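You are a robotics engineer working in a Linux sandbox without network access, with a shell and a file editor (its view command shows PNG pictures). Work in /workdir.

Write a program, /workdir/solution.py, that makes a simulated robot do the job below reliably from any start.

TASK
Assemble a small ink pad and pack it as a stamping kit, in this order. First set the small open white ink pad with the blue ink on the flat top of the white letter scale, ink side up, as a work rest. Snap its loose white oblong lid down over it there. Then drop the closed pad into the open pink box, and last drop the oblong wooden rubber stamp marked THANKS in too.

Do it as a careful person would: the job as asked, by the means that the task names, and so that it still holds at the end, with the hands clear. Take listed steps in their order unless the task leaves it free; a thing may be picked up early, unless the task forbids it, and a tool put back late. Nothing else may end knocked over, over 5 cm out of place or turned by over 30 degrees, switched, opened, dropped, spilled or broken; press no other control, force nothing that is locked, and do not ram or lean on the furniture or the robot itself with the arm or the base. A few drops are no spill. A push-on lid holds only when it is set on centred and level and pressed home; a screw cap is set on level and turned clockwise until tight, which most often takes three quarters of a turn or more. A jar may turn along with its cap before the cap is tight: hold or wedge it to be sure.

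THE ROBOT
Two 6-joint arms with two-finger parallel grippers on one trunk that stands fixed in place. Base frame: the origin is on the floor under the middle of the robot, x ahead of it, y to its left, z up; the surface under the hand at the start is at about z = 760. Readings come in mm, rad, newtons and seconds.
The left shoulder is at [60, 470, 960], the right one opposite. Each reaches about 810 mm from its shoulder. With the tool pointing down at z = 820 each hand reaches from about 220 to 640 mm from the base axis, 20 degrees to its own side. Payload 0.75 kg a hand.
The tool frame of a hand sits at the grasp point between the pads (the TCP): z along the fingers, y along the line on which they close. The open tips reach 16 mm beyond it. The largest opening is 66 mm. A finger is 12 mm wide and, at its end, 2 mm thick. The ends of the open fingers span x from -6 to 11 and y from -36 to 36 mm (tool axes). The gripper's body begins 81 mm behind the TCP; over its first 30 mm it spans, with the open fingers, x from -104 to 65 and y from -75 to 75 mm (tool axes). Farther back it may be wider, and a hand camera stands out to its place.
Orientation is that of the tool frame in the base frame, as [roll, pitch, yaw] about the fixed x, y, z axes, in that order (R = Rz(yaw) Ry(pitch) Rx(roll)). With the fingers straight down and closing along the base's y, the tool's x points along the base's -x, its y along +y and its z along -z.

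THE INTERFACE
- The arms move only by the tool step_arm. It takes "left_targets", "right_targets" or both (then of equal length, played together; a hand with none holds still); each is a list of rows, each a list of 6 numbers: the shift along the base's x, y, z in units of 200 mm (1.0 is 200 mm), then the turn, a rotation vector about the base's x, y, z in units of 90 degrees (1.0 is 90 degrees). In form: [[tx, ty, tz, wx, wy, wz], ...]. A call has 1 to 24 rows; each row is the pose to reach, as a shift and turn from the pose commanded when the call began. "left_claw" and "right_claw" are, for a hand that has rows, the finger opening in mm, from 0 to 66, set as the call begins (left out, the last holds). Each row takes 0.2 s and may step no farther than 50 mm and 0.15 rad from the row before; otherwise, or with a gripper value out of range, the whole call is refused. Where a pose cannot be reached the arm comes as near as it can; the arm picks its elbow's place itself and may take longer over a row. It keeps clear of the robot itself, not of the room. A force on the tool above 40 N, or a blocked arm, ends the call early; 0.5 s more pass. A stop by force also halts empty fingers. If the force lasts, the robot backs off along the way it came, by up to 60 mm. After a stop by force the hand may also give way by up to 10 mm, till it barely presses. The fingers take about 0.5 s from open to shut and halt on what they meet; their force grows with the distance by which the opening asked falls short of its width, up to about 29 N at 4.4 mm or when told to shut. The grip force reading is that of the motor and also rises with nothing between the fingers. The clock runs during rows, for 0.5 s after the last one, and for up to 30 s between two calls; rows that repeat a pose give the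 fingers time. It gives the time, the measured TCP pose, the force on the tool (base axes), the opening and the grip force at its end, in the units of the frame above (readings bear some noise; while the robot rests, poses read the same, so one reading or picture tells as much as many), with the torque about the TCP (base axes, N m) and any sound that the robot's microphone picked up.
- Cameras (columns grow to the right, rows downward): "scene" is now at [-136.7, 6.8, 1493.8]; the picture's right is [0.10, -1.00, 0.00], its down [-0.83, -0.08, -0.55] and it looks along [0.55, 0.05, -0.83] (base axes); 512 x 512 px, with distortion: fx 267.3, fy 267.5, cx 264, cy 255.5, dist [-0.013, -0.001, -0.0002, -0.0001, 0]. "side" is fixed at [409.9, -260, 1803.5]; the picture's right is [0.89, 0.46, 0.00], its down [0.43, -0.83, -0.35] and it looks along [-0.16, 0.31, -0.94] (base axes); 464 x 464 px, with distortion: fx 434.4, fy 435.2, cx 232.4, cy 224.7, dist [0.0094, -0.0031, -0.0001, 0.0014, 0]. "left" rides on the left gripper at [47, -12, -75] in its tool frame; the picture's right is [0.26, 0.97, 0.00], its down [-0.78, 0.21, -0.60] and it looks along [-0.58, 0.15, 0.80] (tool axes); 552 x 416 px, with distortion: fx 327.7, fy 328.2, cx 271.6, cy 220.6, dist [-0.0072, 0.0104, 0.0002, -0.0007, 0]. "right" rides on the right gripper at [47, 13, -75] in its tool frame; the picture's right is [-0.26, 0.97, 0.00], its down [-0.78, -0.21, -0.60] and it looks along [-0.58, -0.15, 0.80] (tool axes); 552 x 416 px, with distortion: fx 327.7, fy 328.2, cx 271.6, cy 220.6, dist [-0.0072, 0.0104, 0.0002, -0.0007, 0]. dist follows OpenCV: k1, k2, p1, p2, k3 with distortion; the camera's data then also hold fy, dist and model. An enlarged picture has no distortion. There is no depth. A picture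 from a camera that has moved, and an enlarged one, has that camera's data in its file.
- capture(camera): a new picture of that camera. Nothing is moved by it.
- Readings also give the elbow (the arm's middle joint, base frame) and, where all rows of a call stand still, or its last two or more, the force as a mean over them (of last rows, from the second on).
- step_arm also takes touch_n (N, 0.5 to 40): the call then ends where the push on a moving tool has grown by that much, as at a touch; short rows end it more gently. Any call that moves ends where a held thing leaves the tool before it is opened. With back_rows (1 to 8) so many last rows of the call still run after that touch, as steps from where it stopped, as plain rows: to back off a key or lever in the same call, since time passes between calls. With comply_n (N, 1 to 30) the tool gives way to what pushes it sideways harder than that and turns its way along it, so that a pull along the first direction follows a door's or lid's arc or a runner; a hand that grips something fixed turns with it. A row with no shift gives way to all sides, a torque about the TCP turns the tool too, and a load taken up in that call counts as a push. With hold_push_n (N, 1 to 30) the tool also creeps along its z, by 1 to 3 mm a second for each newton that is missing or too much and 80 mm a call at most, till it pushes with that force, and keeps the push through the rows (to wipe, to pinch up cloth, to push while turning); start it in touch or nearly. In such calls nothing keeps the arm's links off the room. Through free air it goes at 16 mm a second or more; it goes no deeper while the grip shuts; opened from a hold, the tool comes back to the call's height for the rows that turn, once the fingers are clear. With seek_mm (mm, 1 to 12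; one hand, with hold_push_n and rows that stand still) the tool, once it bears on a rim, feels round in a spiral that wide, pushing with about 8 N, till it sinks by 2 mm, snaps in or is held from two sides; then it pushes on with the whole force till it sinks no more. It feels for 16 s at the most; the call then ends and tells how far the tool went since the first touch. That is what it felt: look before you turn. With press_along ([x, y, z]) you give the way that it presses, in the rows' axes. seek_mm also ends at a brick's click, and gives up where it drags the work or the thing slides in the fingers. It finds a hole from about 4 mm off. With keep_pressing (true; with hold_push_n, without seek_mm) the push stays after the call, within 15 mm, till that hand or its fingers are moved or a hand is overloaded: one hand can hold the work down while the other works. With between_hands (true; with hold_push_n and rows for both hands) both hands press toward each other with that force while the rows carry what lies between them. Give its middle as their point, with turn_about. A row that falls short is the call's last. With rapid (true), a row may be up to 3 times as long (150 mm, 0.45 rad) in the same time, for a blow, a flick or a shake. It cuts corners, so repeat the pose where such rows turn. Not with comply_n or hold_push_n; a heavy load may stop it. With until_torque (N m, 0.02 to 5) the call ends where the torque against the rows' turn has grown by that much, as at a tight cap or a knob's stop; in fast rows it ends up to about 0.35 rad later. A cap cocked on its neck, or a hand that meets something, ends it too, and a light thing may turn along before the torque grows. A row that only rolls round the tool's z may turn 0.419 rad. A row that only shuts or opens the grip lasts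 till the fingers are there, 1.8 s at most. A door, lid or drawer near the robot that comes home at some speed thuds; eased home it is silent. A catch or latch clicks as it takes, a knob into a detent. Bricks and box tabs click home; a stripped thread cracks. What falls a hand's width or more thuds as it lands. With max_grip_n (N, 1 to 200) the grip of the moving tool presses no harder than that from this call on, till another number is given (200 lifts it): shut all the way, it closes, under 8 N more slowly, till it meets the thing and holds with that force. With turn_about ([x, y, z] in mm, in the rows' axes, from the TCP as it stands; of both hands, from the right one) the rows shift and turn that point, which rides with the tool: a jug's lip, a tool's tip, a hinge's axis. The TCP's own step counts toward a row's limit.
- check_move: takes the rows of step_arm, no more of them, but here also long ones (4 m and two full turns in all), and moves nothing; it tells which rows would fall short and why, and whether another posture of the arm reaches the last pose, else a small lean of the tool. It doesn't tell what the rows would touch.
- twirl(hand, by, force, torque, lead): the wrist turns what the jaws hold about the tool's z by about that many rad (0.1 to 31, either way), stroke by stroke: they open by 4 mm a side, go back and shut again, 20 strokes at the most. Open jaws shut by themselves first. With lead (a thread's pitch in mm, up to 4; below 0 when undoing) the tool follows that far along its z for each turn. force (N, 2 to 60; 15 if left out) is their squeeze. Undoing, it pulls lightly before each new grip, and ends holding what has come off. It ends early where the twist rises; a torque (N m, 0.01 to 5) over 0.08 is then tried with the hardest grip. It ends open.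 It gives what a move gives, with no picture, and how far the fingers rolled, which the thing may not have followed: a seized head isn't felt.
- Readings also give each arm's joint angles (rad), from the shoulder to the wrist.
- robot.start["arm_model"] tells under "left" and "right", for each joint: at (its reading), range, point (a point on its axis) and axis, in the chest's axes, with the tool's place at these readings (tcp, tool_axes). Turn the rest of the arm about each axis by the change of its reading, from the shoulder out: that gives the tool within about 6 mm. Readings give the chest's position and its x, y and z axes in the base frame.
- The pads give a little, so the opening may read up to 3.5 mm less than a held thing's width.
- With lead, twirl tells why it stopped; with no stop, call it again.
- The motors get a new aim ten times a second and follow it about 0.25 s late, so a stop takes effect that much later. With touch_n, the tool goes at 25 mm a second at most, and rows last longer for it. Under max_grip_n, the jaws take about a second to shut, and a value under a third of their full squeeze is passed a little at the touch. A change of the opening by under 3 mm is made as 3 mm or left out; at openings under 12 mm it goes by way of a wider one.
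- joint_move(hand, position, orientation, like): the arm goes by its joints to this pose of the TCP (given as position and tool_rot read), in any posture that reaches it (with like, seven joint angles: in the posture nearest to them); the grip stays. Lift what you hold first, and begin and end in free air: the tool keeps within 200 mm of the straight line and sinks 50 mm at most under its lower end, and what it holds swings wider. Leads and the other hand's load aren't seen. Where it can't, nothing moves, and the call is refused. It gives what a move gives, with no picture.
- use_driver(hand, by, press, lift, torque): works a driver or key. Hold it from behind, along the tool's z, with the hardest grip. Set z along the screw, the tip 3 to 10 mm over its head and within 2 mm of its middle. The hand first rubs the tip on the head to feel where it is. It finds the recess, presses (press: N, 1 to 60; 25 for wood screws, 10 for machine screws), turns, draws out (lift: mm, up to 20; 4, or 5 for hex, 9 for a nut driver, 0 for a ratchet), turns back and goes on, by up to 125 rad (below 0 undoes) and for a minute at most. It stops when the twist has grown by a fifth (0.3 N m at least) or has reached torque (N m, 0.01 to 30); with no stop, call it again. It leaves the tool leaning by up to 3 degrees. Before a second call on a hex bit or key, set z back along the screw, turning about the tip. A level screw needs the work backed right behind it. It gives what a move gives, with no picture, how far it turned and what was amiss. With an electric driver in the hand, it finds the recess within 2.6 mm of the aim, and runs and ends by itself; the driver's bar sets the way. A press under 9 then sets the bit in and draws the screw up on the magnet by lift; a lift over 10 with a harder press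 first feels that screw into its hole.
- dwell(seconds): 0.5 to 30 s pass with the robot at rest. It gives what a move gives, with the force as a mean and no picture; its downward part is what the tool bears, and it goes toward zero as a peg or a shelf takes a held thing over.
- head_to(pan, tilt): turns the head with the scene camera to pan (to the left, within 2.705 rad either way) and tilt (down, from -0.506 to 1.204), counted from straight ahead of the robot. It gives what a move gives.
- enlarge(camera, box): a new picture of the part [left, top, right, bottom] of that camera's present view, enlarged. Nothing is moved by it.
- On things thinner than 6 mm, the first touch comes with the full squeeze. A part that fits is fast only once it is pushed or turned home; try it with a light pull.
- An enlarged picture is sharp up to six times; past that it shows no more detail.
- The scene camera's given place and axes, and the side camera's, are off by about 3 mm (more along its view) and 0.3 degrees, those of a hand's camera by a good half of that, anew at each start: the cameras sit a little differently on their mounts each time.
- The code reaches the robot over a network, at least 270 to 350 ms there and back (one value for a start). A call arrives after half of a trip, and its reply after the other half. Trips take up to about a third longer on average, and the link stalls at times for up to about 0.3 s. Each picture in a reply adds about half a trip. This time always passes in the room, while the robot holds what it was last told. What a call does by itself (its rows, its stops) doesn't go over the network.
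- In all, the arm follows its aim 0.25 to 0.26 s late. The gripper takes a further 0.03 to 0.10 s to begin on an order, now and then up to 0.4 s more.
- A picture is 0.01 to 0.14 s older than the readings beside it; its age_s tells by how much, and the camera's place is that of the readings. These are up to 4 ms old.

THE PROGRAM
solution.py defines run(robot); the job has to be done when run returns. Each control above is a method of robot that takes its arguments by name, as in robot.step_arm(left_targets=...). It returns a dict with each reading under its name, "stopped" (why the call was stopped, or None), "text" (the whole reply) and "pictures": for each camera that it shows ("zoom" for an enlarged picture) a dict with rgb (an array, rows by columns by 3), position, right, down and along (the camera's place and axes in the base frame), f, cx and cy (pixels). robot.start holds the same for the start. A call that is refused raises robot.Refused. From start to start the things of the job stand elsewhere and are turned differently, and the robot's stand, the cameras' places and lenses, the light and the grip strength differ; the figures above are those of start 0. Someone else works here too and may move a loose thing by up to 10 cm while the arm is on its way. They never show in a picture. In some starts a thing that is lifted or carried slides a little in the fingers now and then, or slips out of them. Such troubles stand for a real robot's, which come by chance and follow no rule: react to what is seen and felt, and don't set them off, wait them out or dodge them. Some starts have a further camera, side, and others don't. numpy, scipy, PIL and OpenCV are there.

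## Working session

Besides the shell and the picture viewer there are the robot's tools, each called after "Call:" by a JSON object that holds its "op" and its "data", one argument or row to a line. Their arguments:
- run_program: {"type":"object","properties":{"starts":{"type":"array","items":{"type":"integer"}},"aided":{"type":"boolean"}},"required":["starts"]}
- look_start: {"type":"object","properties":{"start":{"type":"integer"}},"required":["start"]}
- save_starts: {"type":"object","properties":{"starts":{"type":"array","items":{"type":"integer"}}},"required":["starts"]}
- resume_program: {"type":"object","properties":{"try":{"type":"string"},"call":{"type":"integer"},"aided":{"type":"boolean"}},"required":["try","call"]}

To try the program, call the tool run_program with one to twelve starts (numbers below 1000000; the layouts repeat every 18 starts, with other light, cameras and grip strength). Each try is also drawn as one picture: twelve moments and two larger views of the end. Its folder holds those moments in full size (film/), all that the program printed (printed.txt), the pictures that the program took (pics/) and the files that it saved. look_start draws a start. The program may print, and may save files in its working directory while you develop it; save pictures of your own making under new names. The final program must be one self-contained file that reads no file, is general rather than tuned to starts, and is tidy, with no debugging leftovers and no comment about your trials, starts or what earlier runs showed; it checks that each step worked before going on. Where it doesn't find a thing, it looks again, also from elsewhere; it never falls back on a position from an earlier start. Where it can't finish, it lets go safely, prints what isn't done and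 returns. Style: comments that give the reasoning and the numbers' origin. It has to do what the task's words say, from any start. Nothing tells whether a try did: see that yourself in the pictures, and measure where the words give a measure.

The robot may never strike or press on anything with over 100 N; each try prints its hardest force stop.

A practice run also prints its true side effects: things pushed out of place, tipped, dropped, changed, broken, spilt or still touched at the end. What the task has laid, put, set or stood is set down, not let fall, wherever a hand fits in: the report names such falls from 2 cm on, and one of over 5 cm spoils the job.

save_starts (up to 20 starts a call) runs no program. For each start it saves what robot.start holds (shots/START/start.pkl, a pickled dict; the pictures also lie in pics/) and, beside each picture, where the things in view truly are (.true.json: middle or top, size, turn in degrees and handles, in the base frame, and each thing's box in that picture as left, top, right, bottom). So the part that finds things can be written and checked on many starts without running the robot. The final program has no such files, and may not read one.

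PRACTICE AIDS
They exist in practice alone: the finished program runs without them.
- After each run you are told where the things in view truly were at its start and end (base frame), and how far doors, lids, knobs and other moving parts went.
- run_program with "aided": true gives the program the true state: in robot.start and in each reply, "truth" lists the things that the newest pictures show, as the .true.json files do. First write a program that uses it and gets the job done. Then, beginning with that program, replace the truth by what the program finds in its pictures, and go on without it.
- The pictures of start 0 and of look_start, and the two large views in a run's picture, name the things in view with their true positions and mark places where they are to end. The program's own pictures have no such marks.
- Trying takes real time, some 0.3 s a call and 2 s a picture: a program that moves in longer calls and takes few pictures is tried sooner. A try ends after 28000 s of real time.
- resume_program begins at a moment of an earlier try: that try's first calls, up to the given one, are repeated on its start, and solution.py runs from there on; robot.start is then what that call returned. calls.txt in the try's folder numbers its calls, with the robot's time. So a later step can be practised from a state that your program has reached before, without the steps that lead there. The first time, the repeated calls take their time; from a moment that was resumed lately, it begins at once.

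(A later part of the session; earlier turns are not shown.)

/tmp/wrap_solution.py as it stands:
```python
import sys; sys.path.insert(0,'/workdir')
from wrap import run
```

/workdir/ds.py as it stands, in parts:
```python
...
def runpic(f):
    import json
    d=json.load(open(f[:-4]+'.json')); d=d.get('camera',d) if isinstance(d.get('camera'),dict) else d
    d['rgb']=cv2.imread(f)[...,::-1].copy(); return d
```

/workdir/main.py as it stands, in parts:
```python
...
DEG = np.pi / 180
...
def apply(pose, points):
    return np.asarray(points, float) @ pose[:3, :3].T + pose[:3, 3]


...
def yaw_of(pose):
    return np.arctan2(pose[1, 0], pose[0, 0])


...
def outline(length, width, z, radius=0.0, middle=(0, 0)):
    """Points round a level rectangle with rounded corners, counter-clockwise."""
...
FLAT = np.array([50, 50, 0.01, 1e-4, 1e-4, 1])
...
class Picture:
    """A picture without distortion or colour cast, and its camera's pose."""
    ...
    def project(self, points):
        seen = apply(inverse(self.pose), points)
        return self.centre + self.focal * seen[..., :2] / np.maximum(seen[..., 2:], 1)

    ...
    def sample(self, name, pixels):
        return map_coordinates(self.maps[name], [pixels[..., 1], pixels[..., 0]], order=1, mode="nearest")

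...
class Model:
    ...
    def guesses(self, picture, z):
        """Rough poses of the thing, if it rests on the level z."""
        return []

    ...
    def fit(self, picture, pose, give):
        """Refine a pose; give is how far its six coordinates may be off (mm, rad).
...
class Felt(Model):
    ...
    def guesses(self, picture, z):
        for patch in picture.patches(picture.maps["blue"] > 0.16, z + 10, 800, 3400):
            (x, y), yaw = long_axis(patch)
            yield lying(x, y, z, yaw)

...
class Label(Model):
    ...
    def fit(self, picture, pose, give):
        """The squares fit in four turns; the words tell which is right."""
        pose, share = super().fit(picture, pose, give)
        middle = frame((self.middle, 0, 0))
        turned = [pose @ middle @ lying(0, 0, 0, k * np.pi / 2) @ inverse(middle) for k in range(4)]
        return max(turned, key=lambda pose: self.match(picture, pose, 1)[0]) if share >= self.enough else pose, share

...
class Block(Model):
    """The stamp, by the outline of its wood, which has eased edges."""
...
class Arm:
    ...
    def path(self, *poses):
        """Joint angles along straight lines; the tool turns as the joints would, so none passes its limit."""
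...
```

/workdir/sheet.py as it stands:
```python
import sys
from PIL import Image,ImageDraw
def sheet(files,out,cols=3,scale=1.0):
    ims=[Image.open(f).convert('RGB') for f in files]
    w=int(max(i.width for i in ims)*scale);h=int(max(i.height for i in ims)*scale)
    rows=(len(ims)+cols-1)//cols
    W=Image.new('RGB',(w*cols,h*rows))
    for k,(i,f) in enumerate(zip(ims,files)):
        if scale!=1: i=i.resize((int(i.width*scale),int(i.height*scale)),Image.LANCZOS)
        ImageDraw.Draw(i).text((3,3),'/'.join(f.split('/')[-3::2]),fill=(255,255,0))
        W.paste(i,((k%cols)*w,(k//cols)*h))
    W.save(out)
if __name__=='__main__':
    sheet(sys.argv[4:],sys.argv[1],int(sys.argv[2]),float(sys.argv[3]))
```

Call:
{"op": "run_program", "data": {
  "starts": [3,5,12,14,6,1],
  "aided": true
}}

```text
start 3: the program ran to its end; ended at 507 s after 243 calls; force stops 0; side effects: none; picture: runs/019_start3/film.png
truly, at the start (base frame, mm): blue dye ink pad middle [352.0, 318.0, 767.0], turned 19.0 degrees; letter scale pan top [438.0, 170.0, 778.0], turned -90.0 degrees; gift box top [446.0, -120.0, 764.0], turned 85.0 degrees; wooden stamp middle [377.0, -333.0, 772.0], turned -110.0 degrees; gift box middle [446.0, -120.0, 808.0], turned 85.0 degrees; letter scale tare button middle [334.0, 115.0, 779.0], slid to -0.0 (shut 0.0, open 2.0); letter scale middle [420.0, 170.0, 769.0], turned -90.0 degrees; blue dye pad lid middle [510.0, 40.0, 766.0], turned -90.0 degrees
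truly, at the end (base frame, mm): blue dye ink pad middle [447.0, -104.0, 771.0], turned 84.0 degrees; letter scale pan top [438.0, 170.0, 778.0], turned -90.0 degrees; gift box top [445.0, -121.0, 764.0], turned 85.0 degrees; wooden stamp middle [441.0, -148.0, 776.0], turned 175.0 degrees; letter scale middle [420.0, 170.0, 769.0], turned -90.0 degrees; clear top plate middle [432.0, 672.0, 761.0], turned -92.0 degrees; letter scale tare button middle [334.0, 115.0, 779.0], slid to -0.0 (shut 0.0, open 2.0); gift box middle [445.0, -121.0, 808.0], turned 85.0 degrees; yellow blending tool middle [610.0, -355.0, 796.0], turned -90.0 degrees; blue dye pad lid middle [447.0, -104.0, 776.0], turned -95.0 degrees
truly, parts that move: letter scale tare button slides from 0 (shut) to 2 (open) mm: -0 at the start, -0 to -0 on the way, -0 at the end; peach card blank front turns from 0 (shut) to 178 (open) degrees: 2.4 at the start, 2.4 to 2.4 on the way, 2.4 at the end; leaf folder flap turns from 0 (shut) to 178 (open) degrees: -0 at the start, -0 to -0 on the way, -0 at the end; flower folder flap turns from 0 (shut) to 178 (open) degrees: -0 at the start, -0 to -0 on the way, -0 at the end; dragonfly greeting card front turns from 0 (shut) to 178 (open) degrees: -0 at the start, -0 to -0 on the way, -0 at the end; orange card flap turns from 0 (shut) to 178 (open) degrees: -0 at the start, -0 to -0 on the way, -0 at the end
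204 Setback: the stamp is not where it was
243 Done.

start 5: the program ran to its end; ended at 439 s after 221 calls; force stops 0; side effects: none; picture: runs/019_start5/film.png
truly, at the start (base frame, mm): blue dye ink pad middle [378.0, 326.0, 767.0], turned 90.0 degrees; letter scale pan top [388.0, 170.0, 778.0], turned -90.0 degrees; gift box top [353.0, -64.0, 764.0], turned 175.0 degrees; wooden stamp middle [254.0, -243.0, 772.0], turned -172.0 degrees; gift box middle [353.0, -64.0, 808.0], turned 175.0 degrees; letter scale middle [370.0, 170.0, 769.0], turned -90.0 degrees; letter scale tare button middle [284.0, 115.0, 779.0], slid to -0.0 (shut 0.0, open 2.0); blue dye pad lid middle [460.0, 40.0, 766.0], turned -90.0 degrees; pink dye pad lid middle [589.0, -207.0, 778.0], turned -66.0 degrees; pink dye ink pad middle [589.0, -207.0, 773.0], turned -66.0 degrees; coral dye pad lid middle [606.0, -244.0, 778.0], turned -66.0 degrees; coral dye ink pad middle [606.0, -244.0, 773.0], turned -66.0 degrees; yellow blending tool middle [560.0, -355.0, 796.0], turned -90.0 degrees; leaf folder flap middle [657.0, 239.0, 769.0], turned to -0.0 degrees (shut 0.0, open 178.0); leaf embossing folder middle [657.0, 239.0, 767.0], turned -59.0 degrees; orange card flap middle [635.0, -75.0, 768.0], turned to -0.0 degrees (shut 0.0, open 178.0)
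truly, at the end (base frame, mm): blue dye ink pad middle [351.0, -81.0, 771.0], turned 88.0 degrees; letter scale pan top [388.0, 170.0, 778.0], turned -90.0 degrees; gift box top [353.0, -64.0, 764.0], turned 175.0 degrees; wooden stamp middle [353.0, -41.0, 776.0], turned 177.0 degrees; letter scale middle [370.0, 170.0, 769.0], turned -90.0 degrees; yellow blending tool middle [560.0, -355.0, 796.0], turned -90.0 degrees; clear top plate middle [382.0, 672.0, 761.0], turned -92.0 degrees; letter scale tare button middle [284.0, 115.0, 779.0], slid to -0.0 (shut 0.0, open 2.0); peach card blank front middle [610.0, 465.0, 764.0], turned to 2.4 degrees (shut 0.0, open 178.0); peach card blank middle [610.0, 465.0, 760.0], turned -92.0 degrees; pink blending tool middle [630.0, -355.0, 796.0], turned -90.0 degrees; blue dye pad lid middle [351.0, -81.0, 776.0], turned -92.0 degrees; gift box middle [353.0, -64.0, 808.0], turned 175.0 degrees
truly, parts that move: letter scale tare button slides from 0 (shut) to 2 (open) mm: -0 at the start, -0 to -0 on the way, -0 at the end; leaf folder flap turns from 0 (shut) to 178 (open) degrees: -0 at the start, -0 to -0 on the way, -0 at the end; orange card flap turns from 0 (shut) to 178 (open) degrees: -0 at the start, -0 to -0 on the way, -0 at the end; flower folder flap turns from 0 (shut) to 178 (open) degrees: -0 at the start, -0 to -0 on the way, -0 at the end; peach card blank front turns from 0 (shut) to 178 (open) degrees: 2.4 at the start, 2.4 to 2.4 on the way, 2.4 at the end; dragonfly greeting card front turns from 0 (shut) to 178 (open) degrees: -0 at the start, -0 to -0 on the way, -0 at the end
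184 Setback: no hand gets to the place
221 Done.

start 12: the program ran to its end; ended at 447 s after 215 calls; force stops 0; side effects: none; picture: runs/019_start12/film.png
truly, at the start (base frame, mm): blue dye ink pad middle [356.0, 300.0, 767.0], turned 64.0 degrees; letter scale pan top [388.0, 120.0, 778.0], turned -90.0 degrees; gift box top [414.0, -174.0, 764.0], turned -156.0 degrees; wooden stamp middle [359.0, -415.0, 772.0], turned 163.0 degrees; gift box middle [414.0, -174.0, 808.0], turned -156.0 degrees; letter scale middle [370.0, 120.0, 769.0], turned -90.0 degrees; letter scale tare button middle [284.0, 65.0, 779.0], slid to -0.0 (shut 0.0, open 2.0); blue dye pad lid middle [460.0, -10.0, 766.0], turned -90.0 degrees; pink dye pad lid middle [589.0, -257.0, 778.0], turned -66.0 degrees; pink dye ink pad middle [589.0, -257.0, 773.0], turned -66.0 degrees; coral dye pad lid middle [606.0, -294.0, 778.0], turned -66.0 degrees; orange card flap middle [635.0, -125.0, 768.0], turned to -0.0 degrees (shut 0.0, open 178.0); coral dye ink pad middle [606.0, -294.0, 773.0], turned -66.0 degrees; leaf folder flap middle [657.0, 189.0, 769.0], turned to -0.0 degrees (shut 0.0, open 178.0); leaf embossing folder middle [657.0, 189.0, 767.0], turned -59.0 degrees; yellow blending tool middle [560.0, -405.0, 796.0], turned -90.0 degrees
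truly, at the end (base frame, mm): blue dye ink pad middle [392.0, 118.0, 785.0], turned 43.0 degrees; letter scale pan top [388.0, 120.0, 778.0], turned -90.0 degrees; gift box top [414.0, -174.0, 764.0], turned -156.0 degrees; wooden stamp middle [400.0, -153.0, 776.0], turned -157.0 degrees; clear top plate middle [382.0, 622.0, 761.0], turned -92.0 degrees; gift box middle [414.0, -174.0, 808.0], turned -156.0 degrees; yellow blending tool middle [560.0, -405.0, 796.0], turned -90.0 degrees; blue dye pad lid middle [421.0, -192.0, 770.0], turned 113.0 degrees; letter scale middle [370.0, 120.0, 769.0], turned -90.0 degrees; pink blending tool middle [630.0, -405.0, 796.0], turned -90.0 degrees; peach card blank front middle [610.0, 415.0, 764.0], turned to 2.4 degrees (shut 0.0, open 178.0); peach card blank middle [610.0, 415.0, 760.0], turned -92.0 degrees; pink dye pad lid middle [589.0, -257.0, 778.0], turned -66.0 degrees; coral dye pad lid middle [606.0, -294.0, 778.0], turned -66.0 degrees; pink dye ink pad middle [589.0, -257.0, 773.0], turned -66.0 degrees; coral dye ink pad middle [606.0, -294.0, 773.0], turned -66.0 degrees
truly, parts that move: letter scale tare button slides from 0 (shut) to 2 (open) mm: -0 at the start, -0 to -0 on the way, -0 at the end; orange card flap turns from 0 (shut) to 178 (open) degrees: -0 at the start, -0 to -0 on the way, -0 at the end; leaf folder flap turns from 0 (shut) to 178 (open) degrees: -0 at the start, -0 to -0 on the way, -0 at the end; peach card blank front turns from 0 (shut) to 178 (open) degrees: 2.4 at the start, 2.4 to 2.4 on the way, 2.4 at the end; flower folder flap turns from 0 (shut) to 178 (open) degrees: -0 at the start, -0 to -0 on the way, -0 at the end; dragonfly greeting card front turns from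 0 (shut) to 178 (open) degrees: -0 at the start, -0 to -0 on the way, -0 at the end
215 Done.

start 14: the program ran to its end; ended at 394 s after 196 calls; force stops 0; side effects: none; picture: runs/019_start14/film.png
truly, at the start (base frame, mm): blue dye ink pad middle [462.0, 321.0, 767.0], turned 15.0 degrees; letter scale pan top [438.0, 170.0, 778.0], turned -90.0 degrees; gift box top [347.0, -18.0, 764.0], turned -15.0 degrees; wooden stamp middle [489.0, -312.0, 772.0], turned 43.0 degrees; gift box middle [347.0, -18.0, 808.0], turned -15.0 degrees; letter scale tare button middle [334.0, 115.0, 779.0], slid to -0.0 (shut 0.0, open 2.0); letter scale middle [420.0, 170.0, 769.0], turned -90.0 degrees; blue dye pad lid middle [510.0, 40.0, 766.0], turned -90.0 degrees
truly, at the end (base frame, mm): blue dye ink pad middle [342.0, -35.0, 771.0], turned 76.0 degrees; letter scale pan top [438.0, 170.0, 778.0], turned -90.0 degrees; gift box top [347.0, -18.0, 764.0], turned -15.0 degrees; wooden stamp middle [352.0, 3.0, 776.0], turned -15.0 degrees; letter scale middle [420.0, 170.0, 769.0], turned -90.0 degrees; letter scale tare button middle [334.0, 115.0, 779.0], slid to -0.0 (shut 0.0, open 2.0); clear top plate middle [432.0, 672.0, 761.0], turned -92.0 degrees; yellow blending tool middle [610.0, -355.0, 796.0], turned -90.0 degrees
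truly, parts that move: letter scale tare button slides from 0 (shut) to 2 (open) mm: -0 at the start, -0 to -0 on the way, -0 at the end; peach card blank front turns from 0 (shut) to 178 (open) degrees: 2.4 at the start, 2.4 to 2.4 on the way, 2.4 at the end; leaf folder flap turns from 0 (shut) to 178 (open) degrees: -0 at the start, -0 to -0 on the way, -0 at the end; flower folder flap turns from 0 (shut) to 178 (open) degrees: -0 at the start, -0 to -0 on the way, -0 at the end; dragonfly greeting card front turns from 0 (shut) to 178 (open) degrees: -0 at the start, -0 to -0 on the way, -0 at the end; orange card flap turns from 0 (shut) to 178 (open) degrees: -0 at the start, -0 to -0 on the way, -0 at the end
196 Done.

start 6: the program ran to its end; ended at 667 s after 313 calls; force stops 0; side effects: none; picture: runs/019_start6/film.png
truly, at the start (base frame, mm): blue dye ink pad middle [413.0, 441.0, 767.0], turned -110.0 degrees; letter scale pan top [388.0, 170.0, 778.0], turned -90.0 degrees; gift box top [328.0, -99.0, 764.0], turned 82.0 degrees; wooden stamp middle [346.0, -316.0, 772.0], turned -121.0 degrees; gift box middle [328.0, -99.0, 808.0], turned 82.0 degrees; letter scale tare button middle [284.0, 115.0, 779.0], slid to -0.0 (shut 0.0, open 2.0); letter scale middle [370.0, 170.0, 769.0], turned -90.0 degrees; blue dye pad lid middle [460.0, 40.0, 766.0], turned -90.0 degrees; pink dye pad lid middle [589.0, -207.0, 778.0], turned -66.0 degrees; pink dye ink pad middle [589.0, -207.0, 773.0], turned -66.0 degrees; orange card flap middle [635.0, -75.0, 768.0], turned to -0.0 degrees (shut 0.0, open 178.0); coral dye pad lid middle [606.0, -244.0, 778.0], turned -66.0 degrees; coral dye ink pad middle [606.0, -244.0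, 773.0], turned -66.0 degrees; yellow blending tool middle [560.0, -355.0, 796.0], turned -90.0 degrees; orange greeting card middle [677.0, -88.0, 767.0], turned -111.0 degrees; leaf folder flap middle [657.0, 239.0, 769.0], turned to -0.0 degrees (shut 0.0, open 178.0)
truly, at the end (base frame, mm): blue dye ink pad middle [347.0, -106.0, 771.0], turned -4.0 degrees; letter scale pan top [388.0, 170.0, 778.0], turned -90.0 degrees; gift box top [328.0, -99.0, 764.0], turned 82.0 degrees; wooden stamp middle [303.0, -98.0, 776.0], turned -98.0 degrees; letter scale middle [370.0, 170.0, 769.0], turned -90.0 degrees; yellow blending tool middle [560.0, -355.0, 796.0], turned -90.0 degrees; clear top plate middle [382.0, 672.0, 761.0], turned -92.0 degrees; letter scale tare button middle [284.0, 115.0, 779.0], slid to -0.0 (shut 0.0, open 2.0); gift box middle [328.0, -99.0, 808.0], turned 82.0 degrees; blue dye pad lid middle [347.0, -106.0, 776.0], turned -4.0 degrees; peach card blank front middle [610.0, 465.0, 764.0], turned to 2.4 degrees (shut 0.0, open 178.0); peach card blank middle [610.0, 465.0, 760.0], turned -92.0 degrees; pink blending tool middle [630.0, -355.0, 796.0], turned -90.0 degrees
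truly, parts that move: letter scale tare button slides from 0 (shut) to 2 (open) mm: -0 at the start, -0 to -0 on the way, -0 at the end; orange card flap turns from 0 (shut) to 178 (open) degrees: -0 at the start, -0 to -0 on the way, -0 at the end; leaf folder flap turns from 0 (shut) to 178 (open) degrees: -0 at the start, -0 to -0 on the way, -0 at the end; peach card blank front turns from 0 (shut) to 178 (open) degrees: 2.4 at the start, 2.4 to 2.4 on the way, 2.4 at the end; top paper chest drawer slides from 0 (shut) to 495 (open) mm: 0 at the start, 0 to 0 on the way, 0 at the end; flower folder flap turns from 0 (shut) to 178 (open) degrees: -0 at the start, -0 to -0 on the way, -0 at the end; second paper chest drawer slides from 0 (shut) to 495 (open) mm: 0 at the start, 0 to 0 on the way, 0 at the end; dragonfly greeting card front turns from 0 (shut) to 178 (open) degrees: -0 at the start, -0 to -0 on the way, -0 at the end
32 Setback: the left hand stopped in row 23 (left hand): the held thing left the tool; the commanded pose is now the measured one
313 Done.

start 1: the program ran to its end; ended at 463 s after 246 calls; force stops 0; side effects: none; picture: runs/019_start1/film.png
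truly, at the start (base frame, mm): blue dye ink pad middle [436.0, 397.0, 767.0], turned -45.0 degrees; letter scale pan top [388.0, 170.0, 778.0], turned -90.0 degrees; gift box top [420.0, -128.0, 764.0], turned 177.0 degrees; wooden stamp middle [471.0, -322.0, 772.0], turned 165.0 degrees; letter scale middle [370.0, 170.0, 769.0], turned -90.0 degrees; letter scale tare button middle [284.0, 115.0, 779.0], slid to -0.0 (shut 0.0, open 2.0); gift box middle [420.0, -128.0, 808.0], turned 177.0 degrees; blue dye pad lid middle [460.0, 40.0, 766.0], turned -90.0 degrees; leaf folder flap middle [657.0, 239.0, 769.0], turned to -0.0 degrees (shut 0.0, open 178.0); leaf embossing folder middle [657.0, 239.0, 767.0], turned -59.0 degrees; flower folder flap middle [689.0, 204.0, 774.0], turned to -0.0 degrees (shut 0.0, open 178.0); flower embossing folder middle [689.0, 204.0, 772.0], turned -68.0 degrees; leaf folder sleeve middle [684.0, 255.0, 768.0], turned -59.0 degrees; peach card blank front middle [610.0, 465.0, 764.0], turned to 2.4 degrees (shut 0.0, open 178.0); peach card blank middle [610.0, 465.0, 760.0], turned -92.0 degrees
truly, at the end (base frame, mm): blue dye ink pad middle [436.0, -131.0, 771.0], turned 178.0 degrees; letter scale pan top [388.0, 170.0, 778.0], turned -90.0 degrees; gift box top [420.0, -128.0, 764.0], turned 177.0 degrees; wooden stamp middle [394.0, -128.0, 776.0], turned -93.0 degrees; letter scale middle [370.0, 170.0, 769.0], turned -90.0 degrees; yellow blending tool middle [560.0, -355.0, 796.0], turned -90.0 degrees; clear top plate middle [382.0, 672.0, 761.0], turned -92.0 degrees; letter scale tare button middle [284.0, 115.0, 779.0], slid to -0.0 (shut 0.0, open 2.0); gift box middle [420.0, -128.0, 808.0], turned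 177.0 degrees; blue dye pad lid middle [436.0, -131.0, 776.0], turned 178.0 degrees; peach card blank front middle [610.0, 465.0, 764.0], turned to 2.4 degrees (shut 0.0, open 178.0); peach card blank middle [610.0, 465.0, 760.0], turned -92.0 degrees; pink blending tool middle [630.0, -355.0, 796.0], turned -90.0 degrees
truly, parts that move: letter scale tare button slides from 0 (shut) to 2 (open) mm: -0 at the start, -0 to -0 on the way, -0 at the end; leaf folder flap turns from 0 (shut) to 178 (open) degrees: -0 at the start, -0 to -0 on the way, -0 at the end; flower folder flap turns from 0 (shut) to 178 (open) degrees: -0 at the start, -0 to -0 on the way, -0 at the end; peach card blank front turns from 0 (shut) to 178 (open) degrees: 2.4 at the start, 2.4 to 2.4 on the way, 2.4 at the end; top paper chest drawer slides from 0 (shut) to 495 (open) mm: 0 at the start, 0 to 0 on the way, 0 at the end; dragonfly greeting card front turns from 0 (shut) to 178 (open) degrees: -0 at the start, -0 to -0 on the way, -0 at the end; orange card flap turns from 0 (shut) to 178 (open) degrees: -0 at the start, -0 to -0 on the way, -0 at the end
246 Done.
```

```bash
cd /workdir; cat > lg.sh <<'E'
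#!/bin/bash
# lg.sh run pattern-from [n]
sed -n "/$2/,\$p" runs/$1/log.txt | grep -v "glance.*True\|fingers\|  move" | sed 's/\.0 t0\.0//; s/  */ /g; s/\[ /[/g' | cut -c1-210 | head -${3:-30}
E
chmod +x lg.sh; grep "look\|Setback\|SEARCH\|False" runs/019_start12/log.txt | sed 's/  */ /g; s/\[ /[/g'| cut -c1-210 | head -14; ./lg.sh 019_start12 SNAP_LID 16
```

```text
[22 26s] look ink pad True 1 [360.6 293.5 760. ] y-25.9 t0.0 err [7.5 -8. -1.4][2.2 -3.4 -5.6] new [7.5 -8. -1.4][2.2 -3.4 -5.6] j5 0.84 sh [1.0, 1.0] TRUE [356.0, 300.0] z760.0 y64.0 t0
[24 29s] look ink pad True 1 [361.2 294.5 760. ] y-25.8 t0.0 err [6.2 -8.7 -2.1][2.9 -3.1 -6.1] new [-0. -0.6 0.6][0.9 -0. 0. ] j5 0.74 sh [1.0, 1.0] TRUE [356.0, 300.0] z760.0 y64.0 t0
[53 94s] look lid True 1 [464.2 -17.3 760. ] y-0.3 t0.0 err [0.1 -25.4 6.5][1.3 -4.9 -5.4] new [6.6 0.1 -1.6][0.8 0.1 -0.2] j5 0.95 sh [1.0, 1.0] TRUE [460.0, -10.0] z760.0 y-90.0 t0
[55 97s] look lid True 1 [464.3 -16.5 760. ] y-0.3 t0.0 err [-0.3 -25.3 6.8][1.6 -4.8 -5.4] new [0. -0. 0.7][0. 0. 0.] j5 0.91 sh [1.0, 1.0] TRUE [460.0, -10.0] z760.0 y-90.0 t0
[83 177s] look lid True 1 [457.6 259.4 760. ] y0.1 t0.0 err [5.9 -8.8 -3.3][4.1 -3.7 -4.9] new [-4.5 -0.7 -0.7][0.2 -0.4 0.4] j5 1.02 sh [1.0, 0.4] TRUE [453.0, 266.0] z760.0 y-90.0 t0
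[85 180s] look lid True 1 [457. 258.8 760. ] y-0.1 t0.0 err [4.8 -10.2 -3.2][4. -3.5 -5.4] new [0. -0.1 0.6][0.1 0. 0. ] j5 0.93 sh [1.0, 1.0] TRUE [453.0, 266.0] z760.0 y-90.0 t0
[94 194s] look ink pad True 1 [395.8 111.8 778. ] y-47.3 t0.0 err [4. -11.7 -3.8][2.6 -5.2 -4. ] new [1.9 0.2 -0.1][-0. 0.3 -0. ] j5 1.19 sh [1.0, 1.0] TRUE [392.0, 119.0] z778.0 y43.0 t0
[109 213s] look ink pad False 2 [395.8 111.8 778. ] y-47.3 t0.0 err [4. -11.8 -3.7][2.6 -5.2 -4. ] new [0. 0. 0.][0. 0. 0.] j5 1.18 sh [0.0] TRUE [367.0, 61.0] z804.0 y43.0 t0
[128 257s] look closed pad True 1 [398.6 110.3 778. ] y-47.1 t0.0 err [6.3 -10.1 -5.1][2.9 -4.9 -4. ] new [0.2 0.4 -2. ][-0.3 0. 0.1] j5 1.17 sh [1.0, 1.0] TRUE [394.0, 116.0] z784.0 y-137.0 t0
[130 260s] look closed pad True 1 [398.2 110.4 778. ] y-47.1 t0.0 err [5. -10.8 -4.9][2.7 -4.8 -4.5] new [-0.1 -0. 0.5][0. -0.1 -0. ] j5 1.08 sh [1.0, 1.0] TRUE [394.0, 116.0] z784.0 y-137.0 t0
[156 322s] look closed pad True 1 [277. -20.9 760. ] y-100.1 t0.0 err [-1.6 -5.1 5.2][2.3 1.1 0.8] new [-1.6 -5.1 5.2][2.3 1.1 0.8] j5 1.13 sh [1.0, 1.0] TRUE [276.0, -15.0] z760.0 y170.0 t0
[159 327s] look closed pad True 1 [277.3 -20.3 760. ] y-100.1 t0.0 err [-0.9 -4.6 5.4][2.1 1.3 0.7] new [0.1 0. -0.3][-0. 0.1 0. ] j5 1.07 sh [1.0, 1.0] TRUE [276.0, -15.0] z760.0 y170.0 t0
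[168 344s] look box True 1 [419.3 -182. 760. ] y23.7 t0.0 err [5.8 -6.1 1.3][2.7 -0.6 0.4] new [7.3 -1.9 -3.6][-0. 0. -0.2] j5 1.22 sh [0.49] TRUE [414.0, -174.0] z760.0 y-156.0 t0
[179 369s] look closed pad True 1 [426.7 -198.3 764. ] y-157.0 t0.0 err [1.9 -6.8 3.4][2.1 1.2 1. ] new [-1.1 0. 5.9][-0. -0.4 0. ] j5 1.32 sh [1.0, 0.46] TRUE [421.0, -192.0] z764.0 y113.0 t0
[89 186s] SNAP_LID left
[93 194s] grip lid [-0.2 0.3 -0.6][0.1 -0.3 0. ] [4. -0.2 18.1] sh [1.0, 1.0] [371. 54.3 811.4] y-47.4 t0.3 TRUE [369.0, 61.0] z810.0 y-137.0 t0
[94 194s] look ink pad True 1 [395.8 111.8 778. ] y-47.3 t0.0 err [4. -11.7 -3.8][2.6 -5.2 -4. ] new [1.9 0.2 -0.1][-0. 0.3 -0. ] j5 1.19 sh [1.0, 1.0] TRUE [392.0, 119.0] z778.0 y43.0 t0
[94 194s] SEAT_LID left
[96 198s] grip lid [0. 0. 0.][-0.1 0. -0.1] [4. -0.2 18.1] sh [1.0, 1.0] [396.1 112.3 802.1] y-47.1 t0.5 TRUE [392.0, 119.0] z801.0 y-137.0 t0
[102 207s] lower 2 [-0.4 -0.8 2.9][0. -0.1 -0.1] F [3. -3. 6.]
[103 208s] ! heard: snap
[104 209s] press 1 [-0.1 1.3 -1.8][-0.1 -0.1 0.1] F [-1. 1. 5.]
[107 213s] grip lid [0. 0. -0.][-0. 0.2 0. ] [4. -0.2 18.1] sh [1.0, 1.0] [370.7 55.3 811.5] y-47.4 t0.0 TRUE [367.0, 61.0] z810.0 y-137.0 t0
[109 213s] look ink pad False 2 [395.8 111.8 778. ] y-47.3 t0.0 err [4. -11.8 -3.7][2.6 -5.2 -4. ] new [0. 0. 0.][0. 0. 0.] j5 1.18 sh [0.0] TRUE [367.0, 61.0] z804.0 y43.0 t0
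[109 213s] PUT_DOWN left 
[111 218s] grip closed pad [-0. 0. 0.][-0. -0.1 -0. ] [4. -0.1 23.7] sh [1.0, 1.0] [394.5 113. 796. ] y-47.4 t0.3 TRUE [390.0, 119.0] z801.0 y-137.0 t0
[114 223s] lower 3 [2.2 -1.6 5. ][-0.5 -0.4 0.1] F [9. -9. 12.]
[119 240s] WORK
[124 240s] TAKE left closed pad
[128 257s] look closed pad True 1 [398.6 110.3 778. ] y-47.1 t0.0 err [6.3 -10.1 -5.1][2.9 -4.9 -4. ] new [0.2 0.4 -2. ][-0.3 0. 0.1] j5 1.17 sh [1.0, 1.0] TRUE [394.0, 116.0] z784.0 y-137.0 t0
```

```bash
cd /workdir && sed -n '/^\[109 /,/^\[145 /p' runs/019_start12/log.txt | grep -v "glance \(box\|scale\|stamp\)" | sed 's/  */ /g; s/\[ /[/g'| cut -c1-200; grep -n "capture\|enlarge" runs/019_start12/calls.txt | awk -F: '{print NR": "$2}' | sed -n 40,62p | tr '\n' ';'; ls runs/019_start12/pics | grep png | sed -n 44,66p | tr '\n' ' '
```

```text
[109 213s] look ink pad False 2 [395.8 111.8 778. ] y-47.3 t0.0 err [4. -11.8 -3.7][2.6 -5.2 -4. ] new [0. 0. 0.][0. 0. 0.] j5 1.18 sh [0.0] TRUE [367.0, 61.0] z804.0 y43.0 t0
[109 213s] PUT_DOWN left 
[110 218s] move l 1 [398.6 109. 821.7] [-1.2 1. -2. ][0.3 0.2 -0.2] F [14. -15. -5.] s498
[111 218s] grip closed pad [-0. 0. 0.][-0. -0.1 -0. ] [4. -0.1 23.7] sh [1.0, 1.0] [394.5 113. 796. ] y-47.4 t0.3 TRUE [390.0, 119.0] z801.0 y-137.0 t0
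[114 223s] lower 3 [2.2 -1.6 5. ][-0.5 -0.4 0.1] F [9. -9. 12.]
[115 225s] fingers 54.0 53.8 0.1
[118 239s] move l 3 [283.5 420. 1046. ] [-0. 0.7 3.2][-0.1 -0.5 -0. ] F [3. -3. -8.] s366
[119 240s] WORK
[123 240s] glance closed pad True [398.6 110.3 778. ] y-47.1 t0.0 TRUE [394.0, 116.0] z784.0 y-137.0 t0
[124 240s] TAKE left closed pad
[125 246s] fingers 54.0 53.8 0.1
[127 257s] move l 2 [389.1 120.5 867. ] [0.4 0.3 3. ][-0.1 -0. 0.5] F [-12. 12. -1.] s492
[128 257s] look closed pad True 1 [398.6 110.3 778. ] y-47.1 t0.0 err [6.3 -10.1 -5.1][2.9 -4.9 -4. ] new [0.2 0.4 -2. ][-0.3 0. 0.1] j5 1.17 sh [1.0, 1.0] TRUE [394.0, 116.0] z784.0 y-137.0 t0
[129 260s] move l 1 [397.6 111.3 817. ] [-0.7 -0.1 0.7][-0.2 0.1 -0.1] F [-10. 11. 3.] s496
[130 260s] look closed pad True 1 [398.2 110.4 778. ] y-47.1 t0.0 err [5. -10.8 -4.9][2.7 -4.8 -4.5] new [-0.1 -0. 0.5][0. -0.1 -0. ] j5 1.08 sh [1.0, 1.0] TRUE [394.0, 116.0] z784.0 y-137.0 t0
[131 262s] move l 1 [400.6 107.9 814.6] [-0. -1. -1.3][-0.3 -0.1 -0.1] F [-13. 13. 2.] s500
[132 264s] lower 1 [-1.1 0.4 1.1][0.3 0.1 0.1] F [-2. 2. 5.]
[133 265s] ! heard: pop
[133 265s] fingers 0 37.8 33.1
[133 265s] PUT_DOWN left 
[135 276s] move l 2 [279. -22.4 800.1] [0.8 1.9 -0.4][0.4 -0.2 0.1] F [2. -3. 6.] s541
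[136 276s] grip closed pad [0.2 -0.7 -0.1][0.1 -0.1 -0.1] [2.6 -0.2 20.1] sh [1.0, 1.0] [280.2 -17.6 779.7] y-99.8 t0.4 TRUE [277.0, -12.0] z785.0 y170.0 t1
[139 280s] lower 3 [-0.4 -0.8 -0.9][-0.2 0.1 -0.2] F [1. -4. 6.]
[140 282s] fingers 54.0 53.8 0.1
[144 301s] move l 4 [283.5 420. 1046. ] [-0.6 -1.1 1.4][0.1 -0.1 -0.3] F [3. -2. -8.] s366
[145 302s] WORK
40: 96 198.3 s enlarge;41: 107 213.8 s enlarge;42: 108 214.9 s enlarge;43: 109 215.5 s capture;44: 111 218.7 s enlarge;45: 120 240.7 s capture;46: 121 241.2 s enlarge;47: 122 242.3 s enlarge;48: 123 243.0 s enlarge;49: 124 243.8 s enlarge;50: 128 257.8 s enlarge;51: 130 260.8 s enlarge;52: 136 275.9 s enlarge;53: 146 302.0 s capture;54: 147 302.6 s enlarge;55: 148 303.6 s enlarge;56: 149 304.2 s enlarge;57: 150 304.9 s enlarge;58: 155 322.0 s capture;59: 156 322.5 s enlarge;60: 159 327.2 s enlarge;61: 167 344.9 s enlarge;62: 168 345.9 s enlarge;120_zoom.png 132_zoom.png 133_zoom.png 134_left.png 137_zoom.png 147_scene.png 148_zoom.png 149_zoom.png 150_zoom.png 151_zoom.png 156_zoom.png 158_zoom.png 165_zoom.png 176_scene.png 177_zoom.png 178_zoom.png 179_zoom.png 180_zoom.png 186_right.png 187_zoom.png 190_zoom.png 199_zoom.png 200_zoom.png 
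```

```bash
cd /workdir
cat > solution.py <<'E'
import numpy as np
def run(robot):
    Z=[0]*6
    def st(rows,**k):
        r=robot.step_arm(left_targets=rows,**k)
        return r,[l for l in r['text'].split('\n') if l.startswith('heard')]
    for f in (8,12,16,20,25,200):
        r,h=st([Z]*8,left_claw=0,max_grip_n=f)
        print(f,r['left_gripper_width'],r['left_finger_force'],h)
        if h: break
E
```

```text
(no output)
```

Call:
{"op": "resume_program", "data": {
  "try": "019_start12",
  "call": 132,
  "aided": true
}}

```text
start 12: the program ran to its end; ended at 280 s after 6 calls; force stops 0; side effects: dye blue is still touched; dye blue/cap is still touched; picture: runs/020_start12/film.png
truly, at the start (base frame, mm): blue dye ink pad middle [356.0, 300.0, 767.0], turned 64.0 degrees; letter scale pan top [388.0, 120.0, 778.0], turned -90.0 degrees; gift box top [414.0, -174.0, 764.0], turned -156.0 degrees; wooden stamp middle [359.0, -415.0, 772.0], turned 163.0 degrees; gift box middle [414.0, -174.0, 808.0], turned -156.0 degrees; letter scale middle [370.0, 120.0, 769.0], turned -90.0 degrees; letter scale tare button middle [284.0, 65.0, 779.0], slid to -0.0 (shut 0.0, open 2.0); blue dye pad lid middle [460.0, -10.0, 766.0], turned -90.0 degrees; pink dye pad lid middle [589.0, -257.0, 778.0], turned -66.0 degrees; pink dye ink pad middle [589.0, -257.0, 773.0], turned -66.0 degrees; coral dye pad lid middle [606.0, -294.0, 778.0], turned -66.0 degrees; orange card flap middle [635.0, -125.0, 768.0], turned to -0.0 degrees (shut 0.0, open 178.0); coral dye ink pad middle [606.0, -294.0, 773.0], turned -66.0 degrees; leaf folder flap middle [657.0, 189.0, 769.0], turned to -0.0 degrees (shut 0.0, open 178.0); leaf embossing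 folder middle [657.0, 189.0, 767.0], turned -59.0 degrees; yellow blending tool middle [560.0, -405.0, 796.0], turned -90.0 degrees
truly, at the end (base frame, mm): blue dye ink pad middle [393.0, 116.0, 785.0], turned 43.0 degrees; letter scale pan top [388.0, 120.0, 778.0], turned -90.0 degrees; gift box top [414.0, -174.0, 764.0], turned -156.0 degrees; wooden stamp middle [359.0, -415.0, 772.0], turned 163.0 degrees; blue dye pad lid middle [393.0, 116.0, 790.0], turned -137.0 degrees; letter scale middle [370.0, 120.0, 769.0], turned -90.0 degrees; letter scale tare button middle [284.0, 65.0, 779.0], slid to -0.0 (shut 0.0, open 2.0); leaf folder flap middle [657.0, 189.0, 769.0], turned to -0.0 degrees (shut 0.0, open 178.0); leaf embossing folder middle [657.0, 189.0, 767.0], turned -59.0 degrees; gift box middle [414.0, -174.0, 808.0], turned -156.0 degrees; flower folder flap middle [689.0, 154.0, 774.0], turned to -0.0 degrees (shut 0.0, open 178.0); flower embossing folder middle [689.0, 154.0, 772.0], turned -68.0 degrees; dragonfly greeting card front middle [696.0, -1.0, 771.0], turned to -0.0 degrees (shut 0.0, open 178.0); dragonfly greeting card middle [696.0, -1.0, 769.0], turned -85.0 degrees; leaf folder sleeve middle [684.0, 205.0, 768.0], turned -59.0 degrees; orange card flap middle [635.0, -125.0, 768.0], turned to -0.0 degrees (shut 0.0, open 178.0)
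truly, parts that move: letter scale tare button slides from 0 (shut) to 2 (open) mm: -0 at the start, -0 to -0 on the way, -0 at the end; orange card flap turns from 0 (shut) to 178 (open) degrees: -0 at the start, -0 to -0 on the way, -0 at the end; leaf folder flap turns from 0 (shut) to 178 (open) degrees: -0 at the start, -0 to -0 on the way, -0 at the end; peach card blank front turns from 0 (shut) to 178 (open) degrees: 2.4 at the start, 2.4 to 2.4 on the way, 2.4 at the end; flower folder flap turns from 0 (shut) to 178 (open) degrees: -0 at the start, -0 to -0 on the way, -0 at the end; dragonfly greeting card front turns from 0 (shut) to 178 (open) degrees: -0 at the start, -0 to -0 on the way, -0 at the end
8 38.8 9.2 []
12 38.5 9.7 []
16 38.2 15.8 []
20 38.2 19.5 []
25 38.2 19.8 []
200 38.0 31.6 ['heard: pop']
```

```bash
cd /workdir && cp /tmp/wrap_solution.py solution.py; ./lg.sh 019_start3 "TAKE right stamp" 16; echo; ./lg.sh 019_start5 "TAKE right stamp" 14;  echo; grep "WORK\|TAKE\|Setback\|SEARCH\|False\|lower\|press\|!" runs/019_start6/log.txt | sed 's/  */ /g; s/\[ /[/g'| cut -c1-130 | tr '\n' ';'
```

```text
[195 394s] TAKE right stamp
[199 408s] look stamp True 1 [371.4 -335. 760. ] y69.9 t0.0 err [-5.2 -0.1 -2.9][-1.3 -4.4 5.1] new [-6.5 -0.1 1.9][0.8 -0.4 -0.8] j5 0.95 sh [1.0, 1.0] TRUE [377.0, -333.0] z760.0 y-110.0 t0
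[204 414s] look stamp False 2 [371.4 -335. 760. ] y69.9 t0.0 err [-5.6 1.7 -1.4][-0.8 -4.3 5.5] new [0. 0. 0.][-0. -0. -0.] j5 0.82 sh [0.54, 0.49] TRUE [467.0, -292.0] z760.0 y-107.0 t0
[204 414s] PRINT Setback: the stamp is not where it was
[208 429s] WORK
[212 429s] TAKE right stamp
[216 444s] look stamp True 1 [460.8 -294.3 760. ] y72.9 t0.0 err [-5.8 0.6 -3.2][-1.3 -4. 4.6] new [-0.8 -3. -2.1][0.1 0.6 -0.1] j5 1.12 sh [1.0, 1.0] TRUE [467.0, -292.0] z760.0 y-107.0 t0
[218 447s] look stamp True 1 [460.4 -294.3 760. ] y73 err [-6.3 2.2 -2.8][-1.8 -4. 4.9] new [-0.1 0.6 -0.7][-0.8 -0.1 -0. ] j5 1.01 sh [1.0, 1.0] TRUE [467.0, -292.0] z760.0 y-107.0 t0
[221 452s] lower 2 [-1.1 0.4 1.3][0. 0.2 -0. ] F [-10. -4. 5.]
[222 453s] PACK right
[227 470s] look box True 1 [442.4 -122.6 760. ] y-5.1 t0.0 err [-4.3 4.9 -4.2][-0.4 -4.8 3.8] new [1.8 -0.7 -1.4][-0. 0. 0.8] j5 1.84 sh [0.45] TRUE [446.0, -120.0] z760.0 y85.0 t0
[228 470s] grip stamp [-0.4 1.4 2.7][-0.2 -0.4 0. ] [3.2 0.2 28.9] sh [0.99, 0.99] [411.5 -111.9 898.7] y-4.0 t14.8 TRUE [416.0, -105.0] z895.0 y176.0 t15
[235 484s] lower 4 [-2.1 -1.9 -0.2][-0.1 0.5 -0.1] F [5. 4. 5.]
[239 491s] look stamp True 1 [439.2 -151.2 764. ] y-5.3 t0.0 err [-2.9 0.1 -3.5][1.4 -4.3 4. ] new [1.3 -4.4 0.9][1.9 0.5 0. ] j5 1.77 sh [1.0, 1.0] TRUE [441.0, -148.0] z764.0 y175.0 t0
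[243 507s] PRINT Done.
[243 507s] CPU 40 WALL 859

[179 340s] TAKE right stamp
[183 355s] mount True [-0.9 0.8 -1.6]
[184 355s] look stamp True 1 [260.4 -244.7 751.4] y8.2 t26.9 err [-0. -0. 0.][0. 0. -0.] new [0. 0. 0.][0. 0. 0.] j5 0.83 sh [0.78] TRUE [254.0, -243.0] z760.0 y-172.0 t0
[184 355s] PRINT Setback: no hand gets to the place
[187 368s] WORK
[191 368s] TAKE right stamp
[196 384s] look stamp True 2 [249.3 -241.8 760. ] y8 err [-7.6 4.7 0.3][2.2 0.8 -0.1] new [-7.6 4.7 0.3][2.2 0.8 -0.1] j5 0.83 sh [1.0] TRUE [254.0, -243.0] z760.0 y-172.0 t0
[198 387s] look stamp True 1 [249.1 -240.9 760. ] y8.2 t0.0 err [-5.9 4.5 -0. ][1.8 1.6 -0.4] new [0.8 0.1 -0.6][-0.2 1. -0. ] j5 0.67 sh [1.0] TRUE [254.0, -243.0] z760.0 y-172.0 t0
[201 392s] lower 2 [0.4 -0.5 -0.1][0. -0. 0.] F [1. 3. 6.]
[202 394s] PACK right
[206 402s] look box True 1 [351.1 -63.7 760. ] y-5.1 t0.0 err [-0.8 2.4 2.9][2.3 2.1 0.7] new [8.2 -4.3 1.1][-0. -0. -0.5] j5 1.00 sh [0.38] TRUE [353.0, -64.0] z760.0 y175.0 t0
[207 402s] grip stamp [-0.5 -0.2 4. ][-0.1 0.2 -0.1] [3.4 0.3 28.9] sh [0.93, 0.93] [324.9 -71.1 903.6] y-5.0 t14.9 TRUE [325.0, -75.0] z900.0 y175.0 t15
[213 416s] lower 4 [-0.6 -1.3 -0.6][-0.4 0.2 -0. ] F [3. 3. 5.]
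[217 423s] look stamp True 1 [361.9 -30. 745.4] y-3.0 t14.9 err [-0. 2.1 2.9][2.3 2. 0.4] new [0. 0. 0.][0. 0. 0.] j5 0.93 sh [0.98, 0.96] TRUE [353.0, -41.0] z764.0 y177.0 t0

[3 6s] WORK;[19 26s] SEARCH stamp True [336.2 -305.6 760. ] y57.6 t0.0 TRUE [346.0, -316.0] z760.0 y-121.0 t0;[19 26s] TAKE left ink pad;[30 49s] lower 2 [-0.3 -0.3 0.2][-0.2 0.3 -0.2] F [3. 1. 5.];[32 56s] PRINT Setback: the left hand stopped in row 23 (left hand): the held thing left the tool; the commanded pose is now the m;[37 71s] WORK;[43 71s] glance stamp False [336.2 -305.6 760. ] y57.6 t0.0 TRUE [346.0, -316.0] z760.0 y-121.0 t0;[55 100s] SEARCH stamp True [335.7 -305.1 760. ] y57.5 t0.0 TRUE [346.0, -316.0] z760.0 y-121.0 t0;[55 100s] TAKE left ink pad;[65 121s] lower 2 [0.8 0.4 0.1][0.2 0. -0. ] F [2. 0. 6.];[73 132s] lower 3 [1.4 -1. 3.4][-0.3 -0.2 0.2] F [5. -2. 11.];[78 148s] WORK;[84 148s] glance stamp False [335.7 -305.1 760. ] y57.5 t0.0 TRUE [346.0, -316.0] z760.0 y-121.0 t0;[96 177s] SEARCH stamp True [336. -305.5 760. ] y57.9 t0.0 TRUE [346.0, -316.0] z760.0 y-121.0 t0;[96 177s] TAKE left lid;[107 206s] lower 2 [-1.2 0.1 -0.1][-0.1 0.4 0.1] F [-9. 16. 4.];[115 238s] lower 3 [1.1 -0.9 4.8][-0.4 -0.1 0.3] F [-6. 8. 9.];[121 262s] WORK;[127 262s] glance stamp False [336. -305.5 760. ] y57.9 t0.0 TRUE [346.0, -316.0] z760.0 y-121.0 t0;[139 291s] SEARCH stamp True [335.8 -305.4 760. ] y57.3 t0.0 TRUE [346.0, -316.0] z760.0 y-121.0 t0;[139 291s] TAKE left lid;[150 320s] lower 2 [0.1 -0.7 1. ][-0.2 0. -0.2] F [2. -5. 4.];[164 342s] lower 2 [0.2 0.1 2.5][-0.1 0.1 -0. ] F [1. -1. 8.];[166 345s] ! heard: snap;[167 347s] press 2 [-1.2 0.6 -1.2][0.4 -0. 0. ] F [-0. 2. 7.];[171 349s] look ink pad False 2 [392.1 168.2 778. ] y-42.5 t0.0 err [5.5 9.1 -1.2][2. 2.8 -0.7] new [0. 0. 0.][0. -0. -0.]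 j5 1.00;[176 360s] lower 3 [1.4 -0.2 5.5][-0.4 -0.3 -0.1] F [2. -0. 11.];[181 375s] WORK;[186 375s] glance stamp False [335.8 -305.4 760. ] y57.3 t0.0 TRUE [346.0, -316.0] z760.0 y-121.0 t0;[198 404s] SEARCH stamp True [336. -305.8 760. ] y57.4 t0.0 TRUE [346.0, -316.0] z760.0 y-121.0 t0;[198 404s] TAKE left closed pad;[208 426s] lower 2 [1. 1.7 0.2][0. 0.1 0.2] F [2. -3. 6.];[215 444s] lower 3 [1.2 -0.3 2.9][0. 0.1 0.2] F [3. -4. 7.];[221 466s] WORK;[226 466s] glance stamp False [336. -305.8 760. ] y57.4 t0.0 TRUE [346.0, -316.0] z760.0 y-121.0 t0;[238 494s] SEARCH stamp True [335.7 -305.3 760. ] y57.6 t0.0 TRUE [346.0, -316.0] z760.0 y-121.0 t0;[238 494s] TAKE right closed pad;[248 515s] lower 2 [-0.5 0.1 -1.3][-0. 0.1 0.2] F [-11. -18. 4.];[260 547s] lower 4 [-0.2 -1.6 -1.7][-0.3 -0.2 -0.1] F [1. 2. 5.];[268 569s] WORK;[272 569s] glance stamp False [335.7 -305.3 760. ] y57.6 t0.0 TRUE [346.0, -316.0] z760.0 y-121.0 t0;[284 597s] SEARCH stamp True [350.8 -316.2 760. ] y58.9 t0.0 TRUE [346.0, -316.0] z760.0 y-121.0 t0;[284 597s] TAKE right stamp;[294 621s] lower 2 [1.1 0.6 0.2][0. -0.2 0.6] F [4. 3. 6.];[305 644s] lower 4 [0.1 -0.6 -0.2][-0.1 0.1 0.4] F [2. 2. 4.];
```

```bash
cd /workdir && cat > pk.py <<'E'
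"pk.py run call... -> picture files of these calls"
import sys,glob,os
def files(run):
    calls=[int(l.split()[0]) for l in open(f'/workdir/runs/{run}/calls.txt') if l.split()[-1] in('capture','enlarge')]
    fs=sorted((f for f in glob.glob(f'/workdir/runs/{run}/pics/*.png') if not os.path.basename(f).startswith('000')),key=lambda f:int(os.path.basename(f).split('_')[0]))
    return dict(zip(calls,fs))
if __name__=='__main__':
    F=files(sys.argv[1]); print(*[F[int(c)] for c in sys.argv[2:]])
E
python3 sheet.py pics/a.png 3 0.8 $(python3 pk.py 019_start6 43 44) $(python3 pk.py 019_start5 184); cat > /tmp/t8.py <<'E'
import sys; sys.path.insert(0,'/workdir')
from main import *
import ds,pk
np.set_printoptions(precision=1,suppress=True)
p=Picture(ds.runpic(pk.files('019_start6')[43]))
m=Block()
for g in m.guesses(p,760):
    f,s=m.fit(p,g,FLAT); px=p.project(apply(f, outline(52, 24, 25, 4)))
    print(f[:3,3],yaw_of(f)/DEG,s,[np.median(p.sample(n,px)) for n in('tan','rose','wood')])
E
python3 /tmp/t8.py
```

```text
[ 348.9 -319.8  760. ] 59.11761385051134 1.0 [np.float32(-0.0039041613), np.float32(-0.010014031), np.float32(-0.008679781)]
[ 348.9 -319.8  760. ] 59.112594454256566 1.0 [np.float32(-0.0039023466), np.float32(-0.0100144325), np.float32(-0.008675724)]
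[ 349.  -319.7  760. ] 60.40989023917325 1.0 [np.float32(-0.0037517552), np.float32(-0.01015291), np.float32(-0.00834336)]
[ 349. -320.  760.] 148.9560439104397 0.0 [np.float32(0.10712966), np.float32(0.039236344), np.float32(0.1262763)]
[ 352.4 -173.7  760. ] -7.867507074735513 0.0 [np.float32(0.050719365), np.float32(0.027278684), np.float32(0.0478051)]
[ 334.9 -163.8  760. ] -7.759098519006214 0.3602941176470588 [np.float32(0.047446065), np.float32(0.02589487), np.float32(0.048958424)]
[ 334.9 -163.8  760. ] -7.757410341419496 0.3602941176470588 [np.float32(0.04744432), np.float32(0.025899202), np.float32(0.048954654)]
[ 352.4 -173.7  760. ] 82.13249201464807 0.0 [np.float32(0.023343168), np.float32(0.011832913), np.float32(0.022552954)]
```

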